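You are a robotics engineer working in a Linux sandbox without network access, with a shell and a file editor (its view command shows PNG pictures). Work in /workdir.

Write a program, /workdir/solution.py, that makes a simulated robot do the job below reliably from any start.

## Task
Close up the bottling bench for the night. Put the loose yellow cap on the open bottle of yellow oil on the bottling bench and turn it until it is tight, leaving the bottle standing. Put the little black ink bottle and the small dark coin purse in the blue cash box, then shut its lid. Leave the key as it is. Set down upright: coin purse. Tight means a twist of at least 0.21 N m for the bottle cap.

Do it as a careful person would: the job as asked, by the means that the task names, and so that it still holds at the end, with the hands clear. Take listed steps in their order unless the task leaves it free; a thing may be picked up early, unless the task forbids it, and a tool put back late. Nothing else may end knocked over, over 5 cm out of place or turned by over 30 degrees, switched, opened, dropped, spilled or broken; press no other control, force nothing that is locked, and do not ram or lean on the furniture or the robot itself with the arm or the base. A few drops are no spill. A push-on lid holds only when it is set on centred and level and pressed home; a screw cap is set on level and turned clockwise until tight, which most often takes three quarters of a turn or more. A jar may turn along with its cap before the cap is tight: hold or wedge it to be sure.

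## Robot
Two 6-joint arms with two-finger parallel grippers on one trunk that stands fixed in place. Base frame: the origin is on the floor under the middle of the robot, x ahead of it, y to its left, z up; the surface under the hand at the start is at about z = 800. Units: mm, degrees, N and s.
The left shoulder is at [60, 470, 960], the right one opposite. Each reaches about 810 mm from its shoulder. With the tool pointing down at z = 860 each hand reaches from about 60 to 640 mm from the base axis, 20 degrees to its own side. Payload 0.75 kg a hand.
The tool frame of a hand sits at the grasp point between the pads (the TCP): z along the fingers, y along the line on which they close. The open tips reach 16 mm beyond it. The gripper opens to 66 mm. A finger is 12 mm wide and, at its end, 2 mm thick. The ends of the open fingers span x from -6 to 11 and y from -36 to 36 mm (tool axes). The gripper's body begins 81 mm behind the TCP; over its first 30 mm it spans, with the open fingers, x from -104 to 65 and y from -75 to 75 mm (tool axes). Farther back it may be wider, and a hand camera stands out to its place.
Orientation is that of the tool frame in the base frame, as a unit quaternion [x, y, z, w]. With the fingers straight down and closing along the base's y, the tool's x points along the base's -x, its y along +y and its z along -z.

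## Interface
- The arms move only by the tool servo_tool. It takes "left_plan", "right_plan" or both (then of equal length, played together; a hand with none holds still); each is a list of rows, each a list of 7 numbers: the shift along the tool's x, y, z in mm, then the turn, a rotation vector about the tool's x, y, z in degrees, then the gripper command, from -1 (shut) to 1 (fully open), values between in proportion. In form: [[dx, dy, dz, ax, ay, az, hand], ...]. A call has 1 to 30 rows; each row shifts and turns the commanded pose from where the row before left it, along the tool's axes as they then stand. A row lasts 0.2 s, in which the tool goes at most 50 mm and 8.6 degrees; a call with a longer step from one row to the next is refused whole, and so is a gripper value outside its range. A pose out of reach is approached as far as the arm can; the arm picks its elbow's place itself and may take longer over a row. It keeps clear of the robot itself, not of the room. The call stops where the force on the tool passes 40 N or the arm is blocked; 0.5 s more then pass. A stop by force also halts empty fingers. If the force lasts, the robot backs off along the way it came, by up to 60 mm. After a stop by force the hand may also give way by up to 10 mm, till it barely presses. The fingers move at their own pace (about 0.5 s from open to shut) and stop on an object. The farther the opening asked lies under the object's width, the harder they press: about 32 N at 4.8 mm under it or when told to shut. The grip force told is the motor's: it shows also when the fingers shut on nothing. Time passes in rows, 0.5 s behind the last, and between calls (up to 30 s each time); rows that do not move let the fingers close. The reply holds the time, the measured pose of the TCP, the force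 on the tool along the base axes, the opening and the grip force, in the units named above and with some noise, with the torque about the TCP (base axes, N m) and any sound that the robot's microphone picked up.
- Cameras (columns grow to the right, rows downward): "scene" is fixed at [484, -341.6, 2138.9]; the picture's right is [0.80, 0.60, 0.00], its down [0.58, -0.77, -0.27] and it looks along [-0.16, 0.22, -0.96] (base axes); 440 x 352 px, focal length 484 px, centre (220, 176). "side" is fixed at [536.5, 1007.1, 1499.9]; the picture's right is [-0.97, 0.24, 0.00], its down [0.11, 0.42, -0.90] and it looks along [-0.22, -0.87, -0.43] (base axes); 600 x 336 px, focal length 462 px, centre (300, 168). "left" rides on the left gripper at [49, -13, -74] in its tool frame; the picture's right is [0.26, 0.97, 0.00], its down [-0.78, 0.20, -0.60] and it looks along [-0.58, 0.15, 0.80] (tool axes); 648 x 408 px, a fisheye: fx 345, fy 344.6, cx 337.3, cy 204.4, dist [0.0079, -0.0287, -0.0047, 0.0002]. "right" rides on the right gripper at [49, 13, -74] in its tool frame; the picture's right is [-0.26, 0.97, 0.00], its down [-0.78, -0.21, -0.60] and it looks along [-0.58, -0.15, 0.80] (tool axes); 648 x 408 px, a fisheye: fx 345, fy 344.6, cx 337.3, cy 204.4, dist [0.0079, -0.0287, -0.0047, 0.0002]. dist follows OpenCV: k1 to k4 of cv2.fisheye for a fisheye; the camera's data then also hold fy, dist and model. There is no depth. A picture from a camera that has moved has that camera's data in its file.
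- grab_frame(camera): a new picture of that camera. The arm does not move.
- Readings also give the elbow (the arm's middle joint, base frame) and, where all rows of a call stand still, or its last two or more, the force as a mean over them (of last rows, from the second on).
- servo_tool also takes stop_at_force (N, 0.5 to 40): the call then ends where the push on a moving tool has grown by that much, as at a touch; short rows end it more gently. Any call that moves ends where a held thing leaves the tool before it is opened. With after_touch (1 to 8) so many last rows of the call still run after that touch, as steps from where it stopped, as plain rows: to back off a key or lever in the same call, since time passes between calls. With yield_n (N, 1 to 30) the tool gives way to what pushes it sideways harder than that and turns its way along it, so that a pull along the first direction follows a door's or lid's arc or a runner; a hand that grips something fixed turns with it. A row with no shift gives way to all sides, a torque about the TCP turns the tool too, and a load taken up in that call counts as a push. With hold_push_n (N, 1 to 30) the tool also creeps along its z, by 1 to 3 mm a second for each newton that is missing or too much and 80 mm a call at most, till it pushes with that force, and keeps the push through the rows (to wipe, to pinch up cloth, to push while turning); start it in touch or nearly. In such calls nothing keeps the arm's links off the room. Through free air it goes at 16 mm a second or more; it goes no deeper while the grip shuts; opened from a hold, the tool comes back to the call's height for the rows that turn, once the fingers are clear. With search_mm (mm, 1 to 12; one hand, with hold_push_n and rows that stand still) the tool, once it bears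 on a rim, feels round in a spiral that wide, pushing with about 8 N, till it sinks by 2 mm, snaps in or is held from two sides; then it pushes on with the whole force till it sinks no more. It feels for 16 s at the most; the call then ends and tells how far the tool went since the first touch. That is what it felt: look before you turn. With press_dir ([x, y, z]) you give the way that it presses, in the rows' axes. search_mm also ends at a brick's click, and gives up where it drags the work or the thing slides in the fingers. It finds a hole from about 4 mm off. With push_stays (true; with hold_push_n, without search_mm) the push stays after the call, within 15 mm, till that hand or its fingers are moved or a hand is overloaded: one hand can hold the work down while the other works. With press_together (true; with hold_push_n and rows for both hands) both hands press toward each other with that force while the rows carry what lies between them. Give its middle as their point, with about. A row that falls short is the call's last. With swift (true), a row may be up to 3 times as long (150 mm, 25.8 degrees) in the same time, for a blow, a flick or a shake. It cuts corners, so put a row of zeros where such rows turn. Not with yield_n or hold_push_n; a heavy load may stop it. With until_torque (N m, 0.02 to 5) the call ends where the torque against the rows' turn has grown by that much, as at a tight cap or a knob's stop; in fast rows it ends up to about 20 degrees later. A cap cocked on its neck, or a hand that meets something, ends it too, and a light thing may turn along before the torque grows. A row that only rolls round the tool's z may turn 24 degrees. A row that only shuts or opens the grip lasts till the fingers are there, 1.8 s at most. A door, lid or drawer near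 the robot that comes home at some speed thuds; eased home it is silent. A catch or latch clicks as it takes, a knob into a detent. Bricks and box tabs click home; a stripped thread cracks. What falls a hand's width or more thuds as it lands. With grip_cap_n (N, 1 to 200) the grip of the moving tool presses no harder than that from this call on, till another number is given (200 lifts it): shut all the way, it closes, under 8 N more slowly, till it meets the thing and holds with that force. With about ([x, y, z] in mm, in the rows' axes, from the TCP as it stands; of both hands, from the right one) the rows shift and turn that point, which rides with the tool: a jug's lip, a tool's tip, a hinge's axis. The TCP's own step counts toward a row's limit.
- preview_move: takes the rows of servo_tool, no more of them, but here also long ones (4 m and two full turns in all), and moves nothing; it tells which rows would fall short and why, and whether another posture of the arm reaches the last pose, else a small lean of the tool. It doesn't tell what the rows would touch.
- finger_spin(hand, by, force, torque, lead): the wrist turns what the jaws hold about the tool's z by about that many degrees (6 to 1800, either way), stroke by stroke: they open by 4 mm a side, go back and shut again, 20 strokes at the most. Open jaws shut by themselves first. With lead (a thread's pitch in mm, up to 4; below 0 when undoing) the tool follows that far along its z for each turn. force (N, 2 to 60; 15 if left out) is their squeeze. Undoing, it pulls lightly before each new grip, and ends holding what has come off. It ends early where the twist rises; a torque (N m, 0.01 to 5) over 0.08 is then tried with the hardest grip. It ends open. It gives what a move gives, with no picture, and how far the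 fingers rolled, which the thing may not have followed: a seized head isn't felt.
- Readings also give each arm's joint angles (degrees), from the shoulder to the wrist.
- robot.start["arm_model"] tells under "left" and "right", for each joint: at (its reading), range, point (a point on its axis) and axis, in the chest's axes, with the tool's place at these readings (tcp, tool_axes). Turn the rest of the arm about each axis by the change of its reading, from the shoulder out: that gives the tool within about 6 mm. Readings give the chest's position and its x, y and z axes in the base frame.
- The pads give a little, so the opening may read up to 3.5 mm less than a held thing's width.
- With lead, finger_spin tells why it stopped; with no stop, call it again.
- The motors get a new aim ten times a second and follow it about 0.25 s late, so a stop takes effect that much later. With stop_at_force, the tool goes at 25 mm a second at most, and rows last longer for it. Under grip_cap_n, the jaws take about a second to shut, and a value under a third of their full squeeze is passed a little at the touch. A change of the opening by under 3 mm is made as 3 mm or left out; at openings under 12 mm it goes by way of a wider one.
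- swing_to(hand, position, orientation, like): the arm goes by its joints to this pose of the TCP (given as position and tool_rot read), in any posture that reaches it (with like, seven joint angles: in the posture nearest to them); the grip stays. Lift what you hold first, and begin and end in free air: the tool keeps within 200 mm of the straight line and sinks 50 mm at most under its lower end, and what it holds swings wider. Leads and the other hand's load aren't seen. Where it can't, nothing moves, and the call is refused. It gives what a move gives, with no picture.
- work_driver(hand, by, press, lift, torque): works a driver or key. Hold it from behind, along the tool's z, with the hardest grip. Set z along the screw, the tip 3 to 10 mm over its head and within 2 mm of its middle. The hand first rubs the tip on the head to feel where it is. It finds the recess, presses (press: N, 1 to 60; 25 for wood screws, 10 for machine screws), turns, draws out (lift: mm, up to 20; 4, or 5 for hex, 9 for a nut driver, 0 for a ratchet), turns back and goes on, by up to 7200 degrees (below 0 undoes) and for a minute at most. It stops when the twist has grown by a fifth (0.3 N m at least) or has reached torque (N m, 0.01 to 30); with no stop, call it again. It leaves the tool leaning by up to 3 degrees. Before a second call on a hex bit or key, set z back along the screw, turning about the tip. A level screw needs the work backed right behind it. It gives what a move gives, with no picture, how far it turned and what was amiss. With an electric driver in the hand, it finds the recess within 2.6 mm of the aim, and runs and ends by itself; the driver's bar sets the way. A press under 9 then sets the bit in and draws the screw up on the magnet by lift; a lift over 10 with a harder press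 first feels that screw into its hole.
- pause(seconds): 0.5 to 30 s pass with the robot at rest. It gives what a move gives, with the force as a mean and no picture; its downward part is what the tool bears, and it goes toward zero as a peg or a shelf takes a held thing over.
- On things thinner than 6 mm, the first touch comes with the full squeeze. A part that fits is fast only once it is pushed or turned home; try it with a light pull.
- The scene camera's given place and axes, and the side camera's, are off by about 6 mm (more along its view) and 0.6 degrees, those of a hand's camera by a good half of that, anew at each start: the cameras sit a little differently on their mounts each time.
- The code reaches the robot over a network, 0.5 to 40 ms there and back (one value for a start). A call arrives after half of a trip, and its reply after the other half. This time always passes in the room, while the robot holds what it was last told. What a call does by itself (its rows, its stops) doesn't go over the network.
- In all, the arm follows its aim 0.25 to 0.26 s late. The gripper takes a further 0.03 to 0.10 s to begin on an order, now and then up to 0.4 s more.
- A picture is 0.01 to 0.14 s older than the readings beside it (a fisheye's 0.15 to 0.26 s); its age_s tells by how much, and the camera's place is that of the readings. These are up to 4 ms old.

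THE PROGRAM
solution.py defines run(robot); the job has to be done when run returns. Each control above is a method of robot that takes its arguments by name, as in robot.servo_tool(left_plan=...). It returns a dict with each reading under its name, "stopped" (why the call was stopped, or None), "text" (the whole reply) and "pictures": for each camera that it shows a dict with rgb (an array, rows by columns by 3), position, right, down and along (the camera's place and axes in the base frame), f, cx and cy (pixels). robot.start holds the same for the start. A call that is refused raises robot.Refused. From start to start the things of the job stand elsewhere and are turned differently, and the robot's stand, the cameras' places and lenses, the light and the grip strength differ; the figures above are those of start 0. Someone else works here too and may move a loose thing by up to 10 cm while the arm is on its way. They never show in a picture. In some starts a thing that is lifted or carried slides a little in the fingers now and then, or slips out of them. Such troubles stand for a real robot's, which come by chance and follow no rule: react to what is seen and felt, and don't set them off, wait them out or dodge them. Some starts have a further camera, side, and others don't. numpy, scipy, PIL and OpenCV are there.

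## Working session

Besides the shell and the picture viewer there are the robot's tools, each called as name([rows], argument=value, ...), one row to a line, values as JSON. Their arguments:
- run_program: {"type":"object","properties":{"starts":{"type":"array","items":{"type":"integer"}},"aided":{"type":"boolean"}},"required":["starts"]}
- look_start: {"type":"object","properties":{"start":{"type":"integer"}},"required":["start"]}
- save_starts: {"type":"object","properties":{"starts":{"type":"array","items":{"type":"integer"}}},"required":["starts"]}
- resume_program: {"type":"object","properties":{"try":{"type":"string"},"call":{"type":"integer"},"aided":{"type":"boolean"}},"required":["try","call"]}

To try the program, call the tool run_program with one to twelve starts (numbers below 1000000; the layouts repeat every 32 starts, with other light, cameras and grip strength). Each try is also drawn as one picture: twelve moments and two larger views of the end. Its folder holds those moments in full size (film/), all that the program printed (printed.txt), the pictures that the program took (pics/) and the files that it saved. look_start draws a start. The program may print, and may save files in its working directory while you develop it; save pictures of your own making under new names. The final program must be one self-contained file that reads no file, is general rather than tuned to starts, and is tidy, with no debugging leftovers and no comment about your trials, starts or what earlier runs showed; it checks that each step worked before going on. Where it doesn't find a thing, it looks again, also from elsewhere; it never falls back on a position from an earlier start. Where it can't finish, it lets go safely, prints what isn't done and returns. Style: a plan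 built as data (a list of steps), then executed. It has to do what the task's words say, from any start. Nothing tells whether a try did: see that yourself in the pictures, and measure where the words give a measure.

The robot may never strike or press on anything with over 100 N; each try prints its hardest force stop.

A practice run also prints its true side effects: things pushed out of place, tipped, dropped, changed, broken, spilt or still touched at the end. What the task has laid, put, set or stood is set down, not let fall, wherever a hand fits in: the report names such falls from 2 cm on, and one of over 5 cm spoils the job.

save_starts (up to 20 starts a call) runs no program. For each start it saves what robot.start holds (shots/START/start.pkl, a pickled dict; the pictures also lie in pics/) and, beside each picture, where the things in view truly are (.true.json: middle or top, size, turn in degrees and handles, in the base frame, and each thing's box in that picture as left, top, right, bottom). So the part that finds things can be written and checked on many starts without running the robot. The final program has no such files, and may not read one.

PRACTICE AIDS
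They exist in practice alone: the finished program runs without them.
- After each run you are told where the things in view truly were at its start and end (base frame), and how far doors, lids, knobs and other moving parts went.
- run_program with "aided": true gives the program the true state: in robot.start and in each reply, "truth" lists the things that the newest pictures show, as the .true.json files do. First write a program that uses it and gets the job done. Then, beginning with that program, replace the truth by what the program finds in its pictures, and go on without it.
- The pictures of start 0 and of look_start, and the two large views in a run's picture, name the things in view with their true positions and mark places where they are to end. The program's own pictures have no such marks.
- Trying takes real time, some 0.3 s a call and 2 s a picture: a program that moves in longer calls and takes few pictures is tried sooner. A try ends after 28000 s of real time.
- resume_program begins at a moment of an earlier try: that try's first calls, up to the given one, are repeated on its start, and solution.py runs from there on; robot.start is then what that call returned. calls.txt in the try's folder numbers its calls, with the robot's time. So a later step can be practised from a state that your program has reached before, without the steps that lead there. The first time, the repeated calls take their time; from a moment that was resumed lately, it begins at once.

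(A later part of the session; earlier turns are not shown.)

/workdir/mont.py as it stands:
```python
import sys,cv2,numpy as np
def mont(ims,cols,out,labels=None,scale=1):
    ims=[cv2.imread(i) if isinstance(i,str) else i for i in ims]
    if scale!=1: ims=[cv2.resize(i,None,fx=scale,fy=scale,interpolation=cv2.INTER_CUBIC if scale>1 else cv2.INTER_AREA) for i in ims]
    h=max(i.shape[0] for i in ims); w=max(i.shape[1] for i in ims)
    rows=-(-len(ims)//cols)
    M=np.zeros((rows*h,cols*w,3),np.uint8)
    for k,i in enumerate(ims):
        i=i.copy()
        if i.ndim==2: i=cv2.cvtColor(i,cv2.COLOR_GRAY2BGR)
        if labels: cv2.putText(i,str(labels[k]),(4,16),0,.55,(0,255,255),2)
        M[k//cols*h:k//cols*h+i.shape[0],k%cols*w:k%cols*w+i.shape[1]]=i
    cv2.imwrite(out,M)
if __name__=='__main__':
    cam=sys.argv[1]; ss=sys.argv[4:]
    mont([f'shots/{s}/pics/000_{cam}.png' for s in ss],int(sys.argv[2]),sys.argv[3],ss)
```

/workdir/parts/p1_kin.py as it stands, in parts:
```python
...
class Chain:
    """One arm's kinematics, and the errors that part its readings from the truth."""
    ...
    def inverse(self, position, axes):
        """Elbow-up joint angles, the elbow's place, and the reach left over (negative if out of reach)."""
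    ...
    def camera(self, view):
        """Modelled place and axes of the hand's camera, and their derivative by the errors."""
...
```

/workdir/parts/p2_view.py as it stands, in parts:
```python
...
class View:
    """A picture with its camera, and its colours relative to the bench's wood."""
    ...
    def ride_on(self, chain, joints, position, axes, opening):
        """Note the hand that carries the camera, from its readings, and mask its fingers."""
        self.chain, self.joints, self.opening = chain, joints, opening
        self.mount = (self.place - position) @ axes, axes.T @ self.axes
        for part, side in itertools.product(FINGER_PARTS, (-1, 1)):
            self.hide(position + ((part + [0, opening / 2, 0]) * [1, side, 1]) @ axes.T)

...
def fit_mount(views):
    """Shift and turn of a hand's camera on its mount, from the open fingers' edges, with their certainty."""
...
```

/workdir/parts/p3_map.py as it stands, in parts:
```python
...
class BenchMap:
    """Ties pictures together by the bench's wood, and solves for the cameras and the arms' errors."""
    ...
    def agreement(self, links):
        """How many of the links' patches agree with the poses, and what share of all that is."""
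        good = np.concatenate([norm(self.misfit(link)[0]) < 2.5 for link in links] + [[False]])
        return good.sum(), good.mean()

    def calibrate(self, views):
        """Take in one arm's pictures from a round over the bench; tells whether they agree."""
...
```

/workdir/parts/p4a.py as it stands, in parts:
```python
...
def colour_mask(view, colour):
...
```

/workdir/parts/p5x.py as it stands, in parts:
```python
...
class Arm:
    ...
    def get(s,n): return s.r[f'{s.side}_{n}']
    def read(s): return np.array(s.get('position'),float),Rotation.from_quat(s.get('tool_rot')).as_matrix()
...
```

run_program(starts=[0,2,5,6,8,11,16,23,29,30], aided=true)

```text
start 0: the program ran to its end; ended at 43 s after 37 calls; force stops 0; side effects: none; picture: runs/014_start0/film.png
truly, at the start (base frame, mm): oil bottle middle [343.0, -203.0, 912.0], turned -93.0 degrees; coin purse middle [278.0, 117.0, 832.0], turned -82.0 degrees; cash box top [410.0, 20.0, 804.0], turned -90.0 degrees; ink bottle middle [450.0, 230.0, 824.0], turned -90.0 degrees; cash box lid middle [497.0, 20.0, 945.0], turned to 76.0 degrees (shut 0.0, open 105.0); cash box key middle [321.0, 16.0, 830.0], turned to 90.0 degrees (shut 0.0, open 90.0); cash box middle [411.0, 20.0, 829.0], turned -90.0 degrees; lid middle [450.0, 230.0, 845.0], turned -90.0 degrees; bottle cap middle [370.0, -300.0, 807.0], turned -90.0 degrees; clear key middle [542.0, 66.0, 817.0], slid to -0.0 (shut 0.0, open 2.0); 0 key middle [542.0, 42.0, 817.0], slid to -0.0 (shut 0.0, open 2.0); equals key middle [542.0, 18.0, 817.0], slid to -0.0 (shut 0.0, open 2.0); plus key middle [542.0, -6.0, 817.0], slid to -0.0 (shut 0.0, open 2.0); kitchen scale tare button middle [551.0, 162.0,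 819.0], slid to -0.0 (shut 0.0, open 2.0); 1 key middle [565.0, 66.0, 817.0], slid to -0.0 (shut 0.0, open 2.0); 2 key middle [565.0, 42.0, 817.0], slid to -0.0 (shut 0.0, open 2.0)
truly, at the end (base frame, mm): oil bottle middle [343.0, -203.0, 912.0], turned -93.0 degrees; coin purse middle [278.0, 117.0, 832.0], turned -82.0 degrees; cash box top [410.0, 20.0, 804.0], turned -90.0 degrees; ink bottle middle [450.0, 230.0, 824.0], turned -90.0 degrees; cash box lid middle [497.0, 20.0, 945.0], turned to 76.0 degrees (shut 0.0, open 105.0); bottle cap middle [590.0, 420.0, 1020.0], turned 30.0 degrees; bottle cap middle [370.0, -300.0, 807.0], turned -90.0 degrees; empty bottle middle [590.0, 420.0, 912.0], turned 30.0 degrees
truly, parts that move: cash box lid turns from 0 (shut) to 105 (open) degrees: 76 at the start, 76 to 76 on the way, 76 at the end; cash box key turns from 0 (shut) to 90 (open) degrees: 90 at the start, 90 to 90 on the way, 90 at the end; clear key slides from 0 (shut) to 2 (open) mm: -0 at the start, -0 to -0 on the way, -0 at the end; 0 key slides from 0 (shut) to 2 (open) mm: -0 at the start, -0 to -0 on the way, -0 at the end; equals key slides from 0 (shut) to 2 (open) mm: -0 at the start, -0 to -0 on the way, -0 at the end; plus key slides from 0 (shut) to 2 (open) mm: -0 at the start, -0 to -0 on the way, -0 at the end; kitchen scale tare button slides from 0 (shut) to 2 (open) mm: -0 at the start, -0 to -0 on the way, -0 at the end; 1 key slides from 0 (shut) to 2 (open) mm: -0 at the start, -0 to -0 on the way, -0 at the end

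start 2: the program ran to its end; ended at 43 s after 37 calls; force stops 0; side effects: none; picture: runs/014_start2/film.png
truly, at the start (base frame, mm): oil bottle middle [287.0, -323.0, 912.0], turned -159.0 degrees; coin purse middle [400.0, 275.0, 832.0], turned -99.0 degrees; cash box top [371.0, -20.0, 804.0], turned -80.0 degrees; ink bottle middle [450.0, 180.0, 824.0], turned -90.0 degrees; cash box lid middle [456.0, -5.0, 945.0], turned to 76.0 degrees (shut 0.0, open 105.0); cash box key middle [285.0, -40.0, 830.0], turned to 90.0 degrees (shut 0.0, open 90.0); lid middle [450.0, 180.0, 845.0], turned -90.0 degrees; cash box middle [371.0, -20.0, 829.0], turned -80.0 degrees; bottle cap middle [370.0, -350.0, 807.0], turned -90.0 degrees; kitchen scale tare button middle [551.0, 112.0, 819.0], slid to -0.0 (shut 0.0, open 2.0); clear key middle [542.0, 16.0, 817.0], slid to -0.0 (shut 0.0, open 2.0); 0 key middle [541.0, -8.0, 817.0], slid to -0.0 (shut 0.0, open 2.0); equals key middle [541.0, -32.0, 817.0], slid to -0.0 (shut 0.0, open 2.0); plus key middle [541.0, -56.0, 817.0], slid to -0.0 (shut 0.0, open 2.0); 1 key middle [565.0, 16.0, 817.0], slid to -0.0 (shut 0.0, open 2.0); 2 key middle [565.0, -8.0, 817.0], slid to -0.0 (shut 0.0, open 2.0)
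truly, at the end (base frame, mm): oil bottle middle [287.0, -323.0, 912.0], turned -159.0 degrees; coin purse middle [400.0, 275.0, 832.0], turned -99.0 degrees; cash box top [371.0, -20.0, 804.0], turned -80.0 degrees; ink bottle middle [450.0, 180.0, 824.0], turned -90.0 degrees; cash box lid middle [456.0, -5.0, 945.0], turned to 76.0 degrees (shut 0.0, open 105.0); bottle cap middle [590.0, 370.0, 1020.0], turned 30.0 degrees; bottle cap middle [370.0, -350.0, 807.0], turned -90.0 degrees; empty bottle middle [590.0, 370.0, 912.0], turned 30.0 degrees
truly, parts that move: cash box lid turns from 0 (shut) to 105 (open) degrees: 76 at the start, 76 to 76 on the way, 76 at the end; cash box key turns from 0 (shut) to 90 (open) degrees: 90 at the start, 90 to 90 on the way, 90 at the end; kitchen scale tare button slides from 0 (shut) to 2 (open) mm: -0 at the start, -0 to -0 on the way, -0 at the end; clear key slides from 0 (shut) to 2 (open) mm: -0 at the start, -0 to -0 on the way, -0 at the end; 0 key slides from 0 (shut) to 2 (open) mm: -0 at the start, -0 to -0 on the way, -0 at the end; equals key slides from 0 (shut) to 2 (open) mm: -0 at the start, -0 to -0 on the way, -0 at the end; plus key slides from 0 (shut) to 2 (open) mm: -0 at the start, -0 to -0 on the way, -0 at the end; 1 key slides from 0 (shut) to 2 (open) mm: -0 at the start, -0 to -0 on the way, -0 at the end

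start 5: the program ran to its end; ended at 42 s after 37 calls; force stops 0; side effects: none; picture: runs/014_start5/film.png
truly, at the start (base frame, mm): oil bottle middle [577.0, -212.0, 912.0], turned 162.0 degrees; coin purse middle [477.0, 212.0, 832.0], turned -178.0 degrees; cash box top [433.0, 24.0, 804.0], turned -113.0 degrees; ink bottle middle [550.0, 280.0, 824.0], turned -90.0 degrees; cash box lid middle [513.0, -9.0, 945.0], turned to 76.0 degrees (shut 0.0, open 105.0); cash box key middle [350.0, 54.0, 830.0], turned to 90.0 degrees (shut 0.0, open 90.0); cash box middle [433.0, 24.0, 829.0], turned -113.0 degrees; lid middle [550.0, 280.0, 845.0], turned -90.0 degrees
truly, at the end (base frame, mm): oil bottle middle [577.0, -212.0, 912.0], turned 162.0 degrees; coin purse middle [477.0, 212.0, 832.0], turned -178.0 degrees; cash box top [433.0, 24.0, 804.0], turned -113.0 degrees; ink bottle middle [550.0, 280.0, 824.0], turned -90.0 degrees; cash box lid middle [513.0, -9.0, 945.0], turned to 76.0 degrees (shut 0.0, open 105.0)
truly, parts that move: cash box lid turns from 0 (shut) to 105 (open) degrees: 76 at the start, 76 to 76 on the way, 76 at the end; cash box key turns from 0 (shut) to 90 (open) degrees: 90 at the start, 90 to 90 on the way, 90 at the end; ink pad lid turns from 0 (shut) to 150 (open) degrees: -0 at the start, -0 to -0 on the way, -0 at the end; kitchen scale tare button slides from 0 (shut) to 2 (open) mm: -0 at the start, -0 to -0 on the way, -0 at the end; clear key slides from 0 (shut) to 2 (open) mm: -0 at the start, -0 to -0 on the way, -0 at the end; 1 key slides from 0 (shut) to 2 (open) mm: -0 at the start, -0 to -0 on the way, -0 at the end; 0 key slides from 0 (shut) to 2 (open) mm: -0 at the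 start, -0 to -0 on the way, -0 at the end; 4 key slides from 0 (shut) to 2 (open) mm: -0 at the start, -0 to -0 on the way, -0 at the end

start 6: the program ran to its end; ended at 41 s after 37 calls; force stops 0; side effects: none; picture: runs/014_start6/film.png
truly, at the start (base frame, mm): oil bottle middle [389.0, -364.0, 912.0], turned 81.0 degrees; coin purse middle [373.0, 120.0, 832.0], turned 7.0 degrees; cash box top [444.0, -43.0, 804.0], turned -91.0 degrees; ink bottle middle [550.0, 180.0, 824.0], turned -90.0 degrees; cash box lid middle [531.0, -44.0, 945.0], turned to 76.0 degrees (shut 0.0, open 105.0); cash box key middle [355.0, -46.0, 830.0], turned to 90.0 degrees (shut 0.0, open 90.0); cash box middle [445.0, -43.0, 829.0], turned -91.0 degrees; bottle cap middle [470.0, -350.0, 807.0], turned -90.0 degrees; bottle cap middle [690.0, 370.0, 1020.0], turned 30.0 degrees
truly, at the end (base frame, mm): oil bottle middle [389.0, -364.0, 912.0], turned 81.0 degrees; coin purse middle [373.0, 120.0, 832.0], turned 7.0 degrees; cash box top [444.0, -43.0, 804.0], turned -91.0 degrees; ink bottle middle [550.0, 180.0, 824.0], turned -90.0 degrees; cash box lid middle [531.0, -44.0, 945.0], turned to 76.0 degrees (shut 0.0, open 105.0); bottle cap middle [470.0, -350.0, 807.0], turned -90.0 degrees
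truly, parts that move: cash box lid turns from 0 (shut) to 105 (open) degrees: 76 at the start, 76 to 76 on the way, 76 at the end; cash box key turns from 0 (shut) to 90 (open) degrees: 90 at the start, 90 to 90 on the way, 90 at the end; plus key slides from 0 (shut) to 2 (open) mm: -0 at the start, -0 to -0 on the way, -0 at the end; ink pad lid turns from 0 (shut) to 150 (open) degrees: -0 at the start, -0 to -0 on the way, -0 at the end; minus key slides from 0 (shut) to 2 (open) mm: -0 at the start, -0 to -0 on the way, -0 at the end; equals key slides from 0 (shut) to 2 (open) mm: -0 at the start, -0 to -0 on the way, -0 at the end; times key slides from 0 (shut) to 2 (open) mm: -0 at the start, -0 to -0 on the way, -0 at the end; kitchen scale tare button slides from 0 (shut) to 2 (open) mm: -0 at the start, -0 to -0 on the way, -0 at the end

start 8: the program ran to its end; ended at 43 s after 37 calls; force stops 0; side effects: none; picture: runs/014_start8/film.png
truly, at the start (base frame, mm): oil bottle middle [344.0, -317.0, 912.0], turned 52.0 degrees; coin purse middle [478.0, 302.0, 832.0], turned -151.0 degrees; cash box top [389.0, 49.0, 804.0], turned 10.0 degrees; ink bottle middle [500.0, 230.0, 824.0], turned -90.0 degrees; cash box lid middle [375.0, 134.0, 945.0], turned to 76.0 degrees (shut 0.0, open 105.0); cash box key middle [408.0, -38.0, 830.0], turned to 90.0 degrees (shut 0.0, open 90.0); cash box middle [389.0, 49.0, 829.0], turned 10.0 degrees; bottle cap middle [420.0, -300.0, 807.0], turned -90.0 degrees; lid middle [500.0, 230.0, 845.0], turned -90.0 degrees
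truly, at the end (base frame, mm): oil bottle middle [344.0, -317.0, 912.0], turned 52.0 degrees; coin purse middle [478.0, 302.0, 832.0], turned -151.0 degrees; cash box top [389.0, 49.0, 804.0], turned 10.0 degrees; ink bottle middle [500.0, 230.0, 824.0], turned -90.0 degrees; cash box lid middle [375.0, 134.0, 945.0], turned to 76.0 degrees (shut 0.0, open 105.0); bottle cap middle [640.0, 420.0, 1020.0], turned 30.0 degrees; bottle cap middle [420.0, -300.0, 807.0], turned -90.0 degrees
truly, parts that move: cash box lid turns from 0 (shut) to 105 (open) degrees: 76 at the start, 76 to 76 on the way, 76 at the end; cash box key turns from 0 (shut) to 90 (open) degrees: 90 at the start, 90 to 90 on the way, 90 at the end; ink pad lid turns from 0 (shut) to 150 (open) degrees: -0 at the start, -0 to -0 on the way, -0 at the end; plus key slides from 0 (shut) to 2 (open) mm: -0 at the start, -0 to -0 on the way, -0 at the end; kitchen scale tare button slides from 0 (shut) to 2 (open) mm: -0 at the start, -0 to -0 on the way, -0 at the end; clear key slides from 0 (shut) to 2 (open) mm: -0 at the start, -0 to -0 on the way, -0 at the end; 1 key slides from 0 (shut) to 2 (open) mm: -0 at the start, -0 to -0 on the way, -0 at the end; 4 key slides from 0 (shut) to 2 (open) mm: -0 at the start, -0 to -0 on the way, -0 at the end

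start 11: the program ran to its end; ended at 42 s after 37 calls; force stops 0; side effects: none; picture: runs/014_start11/film.png
truly, at the start (base frame, mm): oil bottle middle [355.0, -116.0, 912.0], turned -26.0 degrees; coin purse middle [335.0, 268.0, 832.0], turned 24.0 degrees; cash box top [405.0, 53.0, 804.0], turned -172.0 degrees; ink bottle middle [500.0, 280.0, 824.0], turned -90.0 degrees; cash box lid middle [417.0, -33.0, 945.0], turned to 76.0 degrees (shut 0.0, open 105.0); cash box key middle [388.0, 140.0, 830.0], turned to 90.0 degrees (shut 0.0, open 90.0); lid middle [500.0, 280.0, 845.0], turned -90.0 degrees; cash box middle [405.0, 52.0, 829.0], turned -172.0 degrees; bottle cap middle [420.0, -250.0, 807.0], turned -90.0 degrees; kitchen scale tare button middle [601.0, 212.0, 819.0], slid to -0.0 (shut 0.0, open 2.0); clear key middle [592.0, 116.0, 817.0], slid to -0.0 (shut 0.0, open 2.0); 0 key middle [592.0, 92.0, 817.0], slid to -0.0 (shut 0.0, open 2.0); equals key middle [592.0, 68.0, 817.0], slid to -0.0 (shut 0.0, open 2.0)
truly, at the end (base frame, mm): oil bottle middle [355.0, -116.0, 912.0], turned -26.0 degrees; coin purse middle [335.0, 268.0, 832.0], turned 24.0 degrees; cash box top [405.0, 53.0, 804.0], turned -172.0 degrees; ink bottle middle [500.0, 280.0, 824.0], turned -90.0 degrees; cash box lid middle [417.0, -33.0, 945.0], turned to 76.0 degrees (shut 0.0, open 105.0); bottle cap middle [640.0, 470.0, 1020.0], turned 30.0 degrees
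truly, parts that move: cash box lid turns from 0 (shut) to 105 (open) degrees: 76 at the start, 76 to 76 on the way, 76 at the end; cash box key turns from 0 (shut) to 90 (open) degrees: 90 at the start, 90 to 90 on the way, 90 at the end; kitchen scale tare button slides from 0 (shut) to 2 (open) mm: -0 at the start, -0 to -0 on the way, -0 at the end; clear key slides from 0 (shut) to 2 (open) mm: -0 at the start, -0 to -0 on the way, -0 at the end; 0 key slides from 0 (shut) to 2 (open) mm: -0 at the start, -0 to -0 on the way, -0 at the end; equals key slides from 0 (shut) to 2 (open) mm: -0 at the start, -0 to -0 on the way, -0 at the end; ink pad lid turns from 0 (shut) to 150 (open) degrees: -0 at the start, -0 to -0 on the way, -0 at the end; 1 key slides from 0 (shut) to 2 (open) mm: -0 at the start, -0 to -0 on the way, -0 at the end

start 16: the program ran to its end; ended at 43 s after 37 calls; force stops 0; side effects: none; picture: runs/014_start16/film.png
truly, at the start (base frame, mm): oil bottle middle [401.0, -274.0, 912.0], turned 48.0 degrees; coin purse middle [323.0, 93.0, 832.0], turned -83.0 degrees; cash box top [460.0, -30.0, 804.0], turned -90.0 degrees; ink bottle middle [500.0, 180.0, 824.0], turned -90.0 degrees; cash box lid middle [547.0, -30.0, 945.0], turned to 76.0 degrees (shut 0.0, open 105.0); cash box key middle [371.0, -34.0, 830.0], turned to 90.0 degrees (shut 0.0, open 90.0); cash box middle [460.0, -30.0, 829.0], turned -90.0 degrees; lid middle [500.0, 180.0, 845.0], turned -90.0 degrees; bottle cap middle [420.0, -350.0, 807.0], turned -90.0 degrees; clear key middle [592.0, 16.0, 817.0], slid to -0.0 (shut 0.0, open 2.0); 0 key middle [591.0, -8.0, 817.0], slid to -0.0 (shut 0.0, open 2.0); plus key middle [591.0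, -56.0, 817.0], slid to -0.0 (shut 0.0, open 2.0); equals key middle [591.0, -32.0, 817.0], slid to -0.0 (shut 0.0, open 2.0); kitchen scale tare button middle [601.0, 112.0, 819.0], slid to -0.0 (shut 0.0, open 2.0)
truly, at the end (base frame, mm): oil bottle middle [401.0, -274.0, 912.0], turned 48.0 degrees; coin purse middle [323.0, 93.0, 832.0], turned -83.0 degrees; cash box top [460.0, -30.0, 804.0], turned -90.0 degrees; ink bottle middle [500.0, 180.0, 824.0], turned -90.0 degrees; cash box lid middle [547.0, -30.0, 945.0], turned to 76.0 degrees (shut 0.0, open 105.0); bottle cap middle [420.0, -350.0, 807.0], turned -90.0 degrees; bottle cap middle [640.0, 370.0, 1020.0], turned 30.0 degrees
truly, parts that move: cash box lid turns from 0 (shut) to 105 (open) degrees: 76 at the start, 76 to 76 on the way, 76 at the end; cash box key turns from 0 (shut) to 90 (open) degrees: 90 at the start, 90 to 90 on the way, 90 at the end; clear key slides from 0 (shut) to 2 (open) mm: -0 at the start, -0 to -0 on the way, -0 at the end; 0 key slides from 0 (shut) to 2 (open) mm: -0 at the start, -0 to -0 on the way, -0 at the end; plus key slides from 0 (shut) to 2 (open) mm: -0 at the start, -0 to -0 on the way, -0 at the end; equals key slides from 0 (shut) to 2 (open) mm: -0 at the start, -0 to -0 on the way, -0 at the end; kitchen scale tare button slides from 0 (shut) to 2 (open) mm: -0 at the start, -0 to -0 on the way, -0 at the end; ink pad lid turns from 0 (shut) to 150 (open) degrees: -0 at the start, -0 to -0 on the way, -0 at the end

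start 23: the program ran to its end; ended at 42 s after 37 calls; force stops 0; side effects: none; picture: runs/014_start23/film.png
truly, at the start (base frame, mm): oil bottle middle [492.0, -294.0, 912.0], turned -26.0 degrees; coin purse middle [325.0, 342.0, 832.0], turned 177.0 degrees; cash box top [395.0, 34.0, 804.0], turned -124.0 degrees; ink bottle middle [500.0, 280.0, 824.0], turned -90.0 degrees; cash box lid middle [467.0, -15.0, 945.0], turned to 76.0 degrees (shut 0.0, open 105.0); cash box key middle [319.0, 80.0, 830.0], turned to 90.0 degrees (shut 0.0, open 90.0); cash box middle [395.0, 34.0, 829.0], turned -124.0 degrees; bottle cap middle [420.0, -250.0, 807.0], turned -90.0 degrees; lid middle [500.0, 280.0, 845.0], turned -90.0 degrees
truly, at the end (base frame, mm): oil bottle middle [492.0, -294.0, 912.0], turned -26.0 degrees; coin purse middle [325.0, 342.0, 832.0], turned 177.0 degrees; cash box top [395.0, 34.0, 804.0], turned -124.0 degrees; ink bottle middle [500.0, 280.0, 824.0], turned -90.0 degrees; cash box lid middle [467.0, -15.0, 945.0], turned to 76.0 degrees (shut 0.0, open 105.0); bottle cap middle [640.0, 470.0, 1020.0], turned 30.0 degrees
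truly, parts that move: cash box lid turns from 0 (shut) to 105 (open) degrees: 76 at the start, 76 to 76 on the way, 76 at the end; cash box key turns from 0 (shut) to 90 (open) degrees: 90 at the start, 90 to 90 on the way, 90 at the end; ink pad lid turns from 0 (shut) to 150 (open) degrees: -0 at the start, -0 to -0 on the way, -0 at the end; kitchen scale tare button slides from 0 (shut) to 2 (open) mm: -0 at the start, -0 to -0 on the way, -0 at the end; clear key slides from 0 (shut) to 2 (open) mm: -0 at the start, -0 to -0 on the way, -0 at the end; 0 key slides from 0 (shut) to 2 (open) mm: -0 at the start, -0 to -0 on the way, -0 at the end; 1 key slides from 0 (shut) to 2 (open) mm: -0 at the start, -0 to -0 on the way, -0 at the end; equals key slides from 0 (shut) to 2 (open) mm: -0 at the start, -0 to -0 on the way, -0 at the end

start 29: the program ran to its end; ended at 41 s after 37 calls; force stops 0; side effects: none; picture: runs/014_start29/film.png
truly, at the start (base frame, mm): oil bottle middle [551.0, -181.0, 912.0], turned -29.0 degrees; coin purse middle [337.0, 252.0, 832.0], turned 141.0 degrees; cash box top [446.0, 14.0, 804.0], turned -98.0 degrees; ink bottle middle [500.0, 280.0, 824.0], turned -90.0 degrees; cash box lid middle [532.0, 1.0, 945.0], turned to 76.0 degrees (shut 0.0, open 105.0); cash box key middle [358.0, 23.0, 830.0], turned to 90.0 degrees (shut 0.0, open 90.0); cash box middle [446.0, 14.0, 829.0], turned -98.0 degrees; lid middle [500.0, 280.0, 845.0], turned -90.0 degrees; left bay door middle [409.0, -1002.0, 910.0], turned to 168.0 degrees (shut 0.0, open 172.0)
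truly, at the end (base frame, mm): oil bottle middle [551.0, -181.0, 912.0], turned -29.0 degrees; coin purse middle [337.0, 252.0, 832.0], turned 141.0 degrees; cash box top [446.0, 14.0, 804.0], turned -98.0 degrees; ink bottle middle [500.0, 280.0, 824.0], turned -90.0 degrees; cash box lid middle [532.0, 1.0, 945.0], turned to 76.0 degrees (shut 0.0, open 105.0); bottle cap middle [640.0, 470.0, 1020.0], turned 30.0 degrees
truly, parts that move: cash box lid turns from 0 (shut) to 105 (open) degrees: 76 at the start, 76 to 76 on the way, 76 at the end; cash box key turns from 0 (shut) to 90 (open) degrees: 90 at the start, 90 to 90 on the way, 90 at the end; left bay door turns from 0 (shut) to 172 (open) degrees: 168 at the start, 168 to 168 on the way, 168 at the end; ink pad lid turns from 0 (shut) to 150 (open) degrees: -0 at the start, -0 to -0 on the way, -0 at the end; kitchen scale tare button slides from 0 (shut) to 2 (open) mm: -0 at the start, -0 to -0 on the way, -0 at the end; clear key slides from 0 (shut) to 2 (open) mm: -0 at the start, -0 to -0 on the way, -0 at the end; 0 key slides from 0 (shut) to 2 (open) mm: -0 at the start, -0 to -0 on the way, -0 at the end; 1 key slides from 0 (shut) to 2 (open) mm: -0 at the start, -0 to -0 on the way, -0 at the end

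start 30: the program ran to its end; ended at 39 s after 37 calls; force stops 0; side effects: none; picture: runs/014_start30/film.png
truly, at the start (base frame, mm): oil bottle middle [411.0, -251.0, 912.0], turned 9.0 degrees; coin purse middle [299.0, 93.0, 832.0], turned 175.0 degrees; cash box top [369.0, -91.0, 804.0], turned -12.0 degrees; ink bottle middle [450.0, 180.0, 824.0], turned -90.0 degrees; cash box lid middle [386.0, -6.0, 945.0], turned to 76.0 degrees (shut 0.0, open 105.0); bottle cap middle [590.0, 370.0, 1020.0], turned 30.0 degrees; cash box key middle [355.0, -179.0, 830.0], turned to 90.0 degrees (shut 0.0, open 90.0); bottle cap middle [370.0, -350.0, 807.0], turned -90.0 degrees; cash box middle [369.0, -91.0, 829.0], turned -12.0 degrees; empty bottle middle [590.0, 370.0, 912.0], turned 30.0 degrees; measuring jug middle [600.0, 580.0, 872.0], turned -70.0 degrees
truly, at the end (base frame, mm): oil bottle middle [411.0, -251.0, 912.0], turned 9.0 degrees; coin purse middle [299.0, 93.0, 832.0], turned 175.0 degrees; cash box top [369.0, -91.0, 804.0], turned -12.0 degrees; ink bottle middle [450.0, 180.0, 824.0], turned -90.0 degrees; cash box lid middle [386.0, -6.0, 945.0], turned to 76.0 degrees (shut 0.0, open 105.0); bottle cap middle [590.0, 370.0, 1020.0], turned 30.0 degrees; bottle cap middle [370.0, -350.0, 807.0], turned -90.0 degrees; empty bottle middle [590.0, 370.0, 912.0], turned 30.0 degrees
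truly, parts that move: cash box lid turns from 0 (shut) to 105 (open) degrees: 76 at the start, 76 to 76 on the way, 76 at the end; cash box key turns from 0 (shut) to 90 (open) degrees: 90 at the start, 90 to 90 on the way, 90 at the end; plus key slides from 0 (shut) to 2 (open) mm: -0 at the start, -0 to -0 on the way, -0 at the end; minus key slides from 0 (shut) to 2 (open) mm: -0 at the start, -0 to -0 on the way, -0 at the end; equals key slides from 0 (shut) to 2 (open) mm: -0 at the start, -0 to -0 on the way, -0 at the end; ink pad lid turns from 0 (shut) to 150 (open) degrees: -0 at the start, -0 to -0 on the way, -0 at the end; times key slides from 0 (shut) to 2 (open) mm: -0 at the start, -0 to -0 on the way, -0 at the end; 3 key slides from 0 (shut) to 2 (open) mm: -0 at the start, -0 to -0 on the way, -0 at the end
```

```bash
cd /workdir; grep . runs/014_*/log.txt
```

```text
runs/014_start0/log.txt:grip 24.2 0.0 [0.05, 0.02, 0.03, 0.01, 0.01, -0.01, -0.07, -0.03]
runs/014_start11/log.txt:grip 24.9 0.0 [0.0, 0.08, 0.01, 0.08, -0.02, -0.03, -0.04, -0.03]
runs/014_start16/log.txt:grip 25.5 0.0 [0.05, -0.01, 0.03, 0.04, -0.03, -0.01, -0.01, 0.0]
runs/014_start2/log.txt:grip 25.3 0.0 [0.02, 0.03, -0.03, 0.02, -0.02, -0.06, -0.07, -0.02]
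runs/014_start23/log.txt:grip 24.6 0.0 [0.0, -0.02, 0.02, 0.06, -0.05, -0.01, -0.03, -0.05]
runs/014_start29/log.txt:grip 22.8 0.0 [-0.01, -0.02, 0.0, 0.1, -0.1, 0.01, 0.03, -0.03]
runs/014_start30/log.txt:grip 20.2 0.0 [-0.02, 0.0, 0.04, 0.0, -0.07, -0.03, -0.04, -0.06]
runs/014_start5/log.txt:grip 25.2 0.0 [0.09, 0.04, 0.01, 0.05, 0.02, -0.07, 0.04, 0.03]
runs/014_start6/log.txt:grip 25.2 0.0 [0.07, 0.01, 0.08, -0.02, -0.01, -0.05, -0.01, -0.07]
runs/014_start8/log.txt:grip 25.8 0.0 [0.01, 0.03, 0.0, 0.01, -0.07, -0.06, 0.0, -0.08]
```

```bash
cd /workdir && cat > dev.py <<'E'
import os,pickle,time,sys,glob
os.environ.setdefault('OMP_NUM_THREADS','1'); os.environ.setdefault('OPENBLAS_NUM_THREADS','1')
for _p in sorted(glob.glob('/workdir/parts/p[0-9]_*.py')): exec(compile(open(_p).read(),_p,'exec'))
from mont import mont
np.set_printoptions(suppress=True,linewidth=200,precision=2)
def mkview(l,chains):
    v=View(l['pic']); v.tag=l['tag']; v.truth=l.get('truth')
    if l['cam'] in chains:
        s=l['cam']; r=l['r']; c=chains[s]; p=np.array(r[s+'_position'],float); R=Rotation.from_quat(r[s+'_tool_rot']).as_matrix()
        v.ride_on(c,c.inverse(p,R)[0],p,R,r[s+'_grip_width']); v.place,v.axes,_=c.camera(v)
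    return v
def tr(T,n):
    x=[t for t in T if t['name']==n and 'centre' in t and not(n=='bottle cap' and t['centre'][1]>300)]; return x[0] if x else None
def load(run):
    D=pickle.load(open(run+'/data.pkl','rb')); chains={s:Chain(D['start'],s) for s in('right','left')}
    V=[mkview(l,chains) for l in D['log']]; T=sum([l['truth'] or [] for l in D['log']],[])
    if not os.path.exists(run+'/cal2.pkl'):
        M=BenchMap(V[0],list(chains.values()))
        for c in chains.values():
            W=[v for v in V if v.chain is c and v.tag=='cal']; t=time.process_time()
            if W: M.mounts[c]=fit_mount(W); ok=M.calibrate(W); print(run,ok,M.agreement(M.links),c.error[:11],round(time.process_time()-t,1))
        pickle.dump(([(v.place,v.axes) for v in V],[c.error for c in chains.values()]),open(run+'/cal2.pkl','wb'))
    P,E=pickle.load(open(run+'/cal2.pkl','rb'))
    for v,p in zip(V,P): v.place,v.axes=p
    for c,e in zip(chains.values(),E): c.error=e
    return T,V,chains
RUNS=sorted(glob.glob('/workdir/runs/014_*'),key=lambda s:int(s.split('start')[1]))
E
python3 -c "
from dev import *
for r in RUNS[:5]: load(r)" > /tmp/a.txt & cd /workdir; python3 -c "
from dev import *
for r in RUNS[5:]: load(r)" > /tmp/b.txt; wait; cat /tmp/a.txt /tmp/b.txt | sed 's/np.[a-z0-9]*//g; s/.workdir.runs.//' | cut -c1-150
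```

```text
014_start0 True ((1271), (0.9407846039970392)) [-0.24 -0.09  0.24  1.23 -0.11  1.45 -0.1   0.01 -0.11  0.6  -0.81] 4.9
014_start0 True ((2973), (0.9587229925830377)) [ 0.91 -0.17  0.15 -2.86 -0.5  -0.23  0.02  0.09 -0.54 -1.76 -0.52] 5.8
014_start2 True ((1179), (0.9538834951456311)) [-0.12  0.02 -0.21 -1.07  1.04 -1.77  0.02  0.13  2.05 -1.2   1.71] 5.1
014_start2 True ((2588), (0.9514705882352941)) [ 0.61  0.19 -0.38 -1.53  0.61  1.83  0.04  0.04  0.03 -0.45  0.96] 5.6
014_start5 True ((1679), (0.9523539421440727)) [-0.25  0.06 -0.08  0.47 -1.38 -4.54 -0.04  0.03 -1.29  1.27  0.42] 5.6
014_start5 True ((3107), (0.9637096774193549)) [ 0.75  0.36 -0.46 -3.05  1.16  0.29 -0.01  0.14  1.72 -1.11  0.43] 5.2
014_start6 True ((1471), (0.9411388355726168)) [ 0.7   0.04 -0.23 -1.06  1.09  1.99  0.03 -0.    0.39  1.91 -0.11] 5.1
014_start6 True ((3300), (0.9554140127388535)) [-1.27  0.14 -0.51  4.09  0.26  2.39  0.05 -0.09 -1.49  2.62 -0.29] 6.2
014_start8 True ((1526), (0.9670468948035488)) [ 1.6  -0.17  0.21 -4.63  1.28 -0.48  0.01  0.21  2.03 -0.3   0.37] 5.3
014_start8 True ((2708), (0.9637010676156583)) [-0.82 -0.29 -0.03  2.24  1.47  0.54  0.04  0.    0.64 -0.72 -0.79] 5.0
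014_start11 True ((1529), (0.9490999379267536)) [-0.1  -0.01 -0.38 -0.59 -1.22 -0.99  0.03  0.02 -1.27 -0.86  0.03] 5.0
014_start11 True ((3014), (0.958956411072224)) [ 1.22 -0.12 -0.54 -3.59 -1.04  1.19  0.11  0.01  0.42 -1.81 -0.32] 5.4
014_start16 True ((1400), (0.9641873278236914)) [-1.53 -0.12 -0.7   3.68 -1.88 -1.76  0.   -0.28 -2.52 -1.24 -2.63] 4.9
014_start16 True ((2937), (0.9680290046143705)) [ 0.24  0.21 -0.54 -0.79  0.39  0.38  0.05  0.14  2.98  2.28  1.38] 5.6
014_start23 True ((1386), (0.9221556886227545)) [ 0.77 -0.15  0.16 -2.66  0.98 -1.66 -0.01  0.12 -1.11 -0.48  0.24] 4.9
014_start23 True ((2975), (0.9523047375160051)) [ 0.64  0.1  -0.56 -1.2   0.28 -1.64  0.02 -0.03 -2.14 -0.76 -0.55] 5.7
014_start29 True ((1321), (0.9496764917325665)) [ 1.09  0.12 -0.04 -3.77 -1.03 -2.7  -0.08  0.12 -0.02  1.23  0.29] 4.6
014_start29 True ((2901), (0.9644281914893617)) [-0.42  0.15 -0.49  1.25 -0.48 -2.53  0.01 -0.14 -0.67  0.55 -0.6 ] 5.4
014_start30 True ((1367), (0.960646521433591)) [ 0.23  0.12 -0.18 -0.77 -1.7  -0.4   0.02  0.02 -2.23 -0.11  0.95] 4.9
014_start30 True ((2763), (0.9597082320250087)) [ 1.38  0.28 -0.53 -4.84  1.16  1.01  0.11  0.04  1.38 -1.74  0.84] 5.6
```

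```bash
cd /workdir && cp parts/p4a.py parts/p4_outline.py && cat > tmask.py <<'E'
from dev import *
def paint(v):
    im=np.uint8(v.rgb[...,::-1]*.45)
    for c,col in(('dark',(255,0,255)),('blue',(255,128,0)),('oil',(0,255,0)),('yellow',(0,0,255))): im[colour_mask(v,c)&(v.free>0)]=col
    return im
if __name__=='__main__':
    ims=[];lab=[]
    for r in RUNS:
        T,V,C=load(r); v=V[int(sys.argv[1])]; ims+=[np.uint8(v.rgb[...,::-1]),paint(v)]; lab+=[r.split('start')[1],'']
    mont(ims,4,'v/a.png',lab,1 if sys.argv[1]=='0' else .72)
E
python3 tmask.py 0
```

```text
(no output)
```

View /workdir/v/a.png

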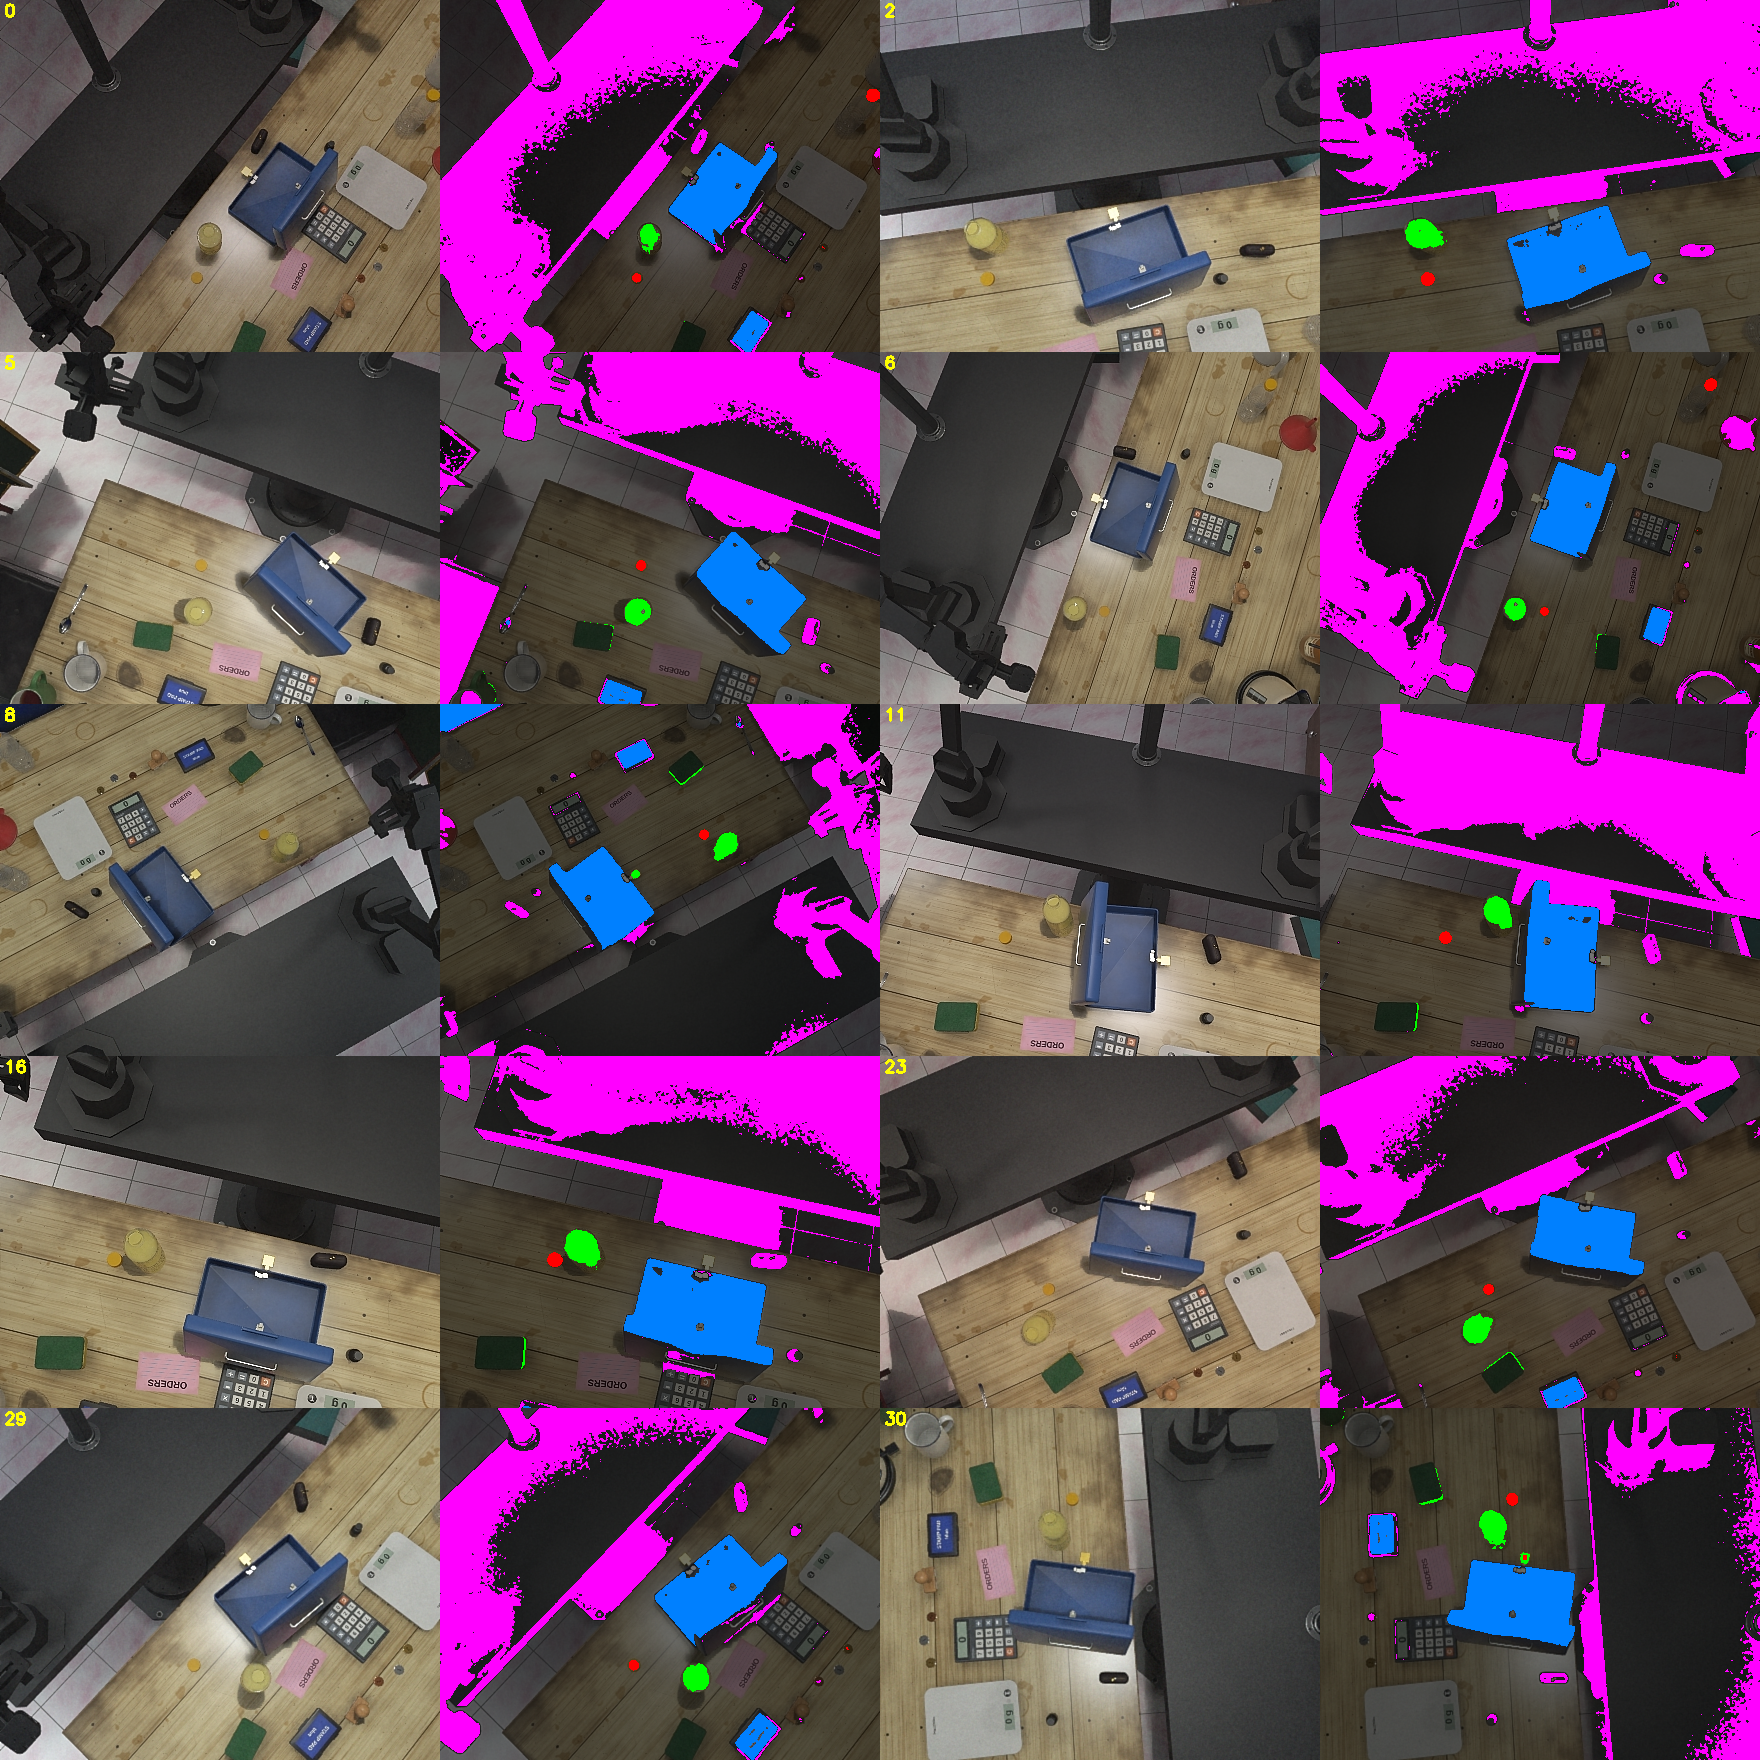

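```bash
cd /workdir && python3 - <<'E'
from tmask import *
ims=[];lab=[]
for r,ks in zip(RUNS,[(7,9),(11,),(9,),(12,),(8,),(7,),(11,),(9,),(12,),(8,12)]):
    T,V,C=load(r)
    for k in ks: v=V[k]; ims+=[np.uint8(v.rgb[...,::-1]),paint(v)]; lab+=[r.split('start')[1]+f' v{k}','']
mont(ims,4,'v/a.png',lab,.72)
E
```

```text
(no output)
```

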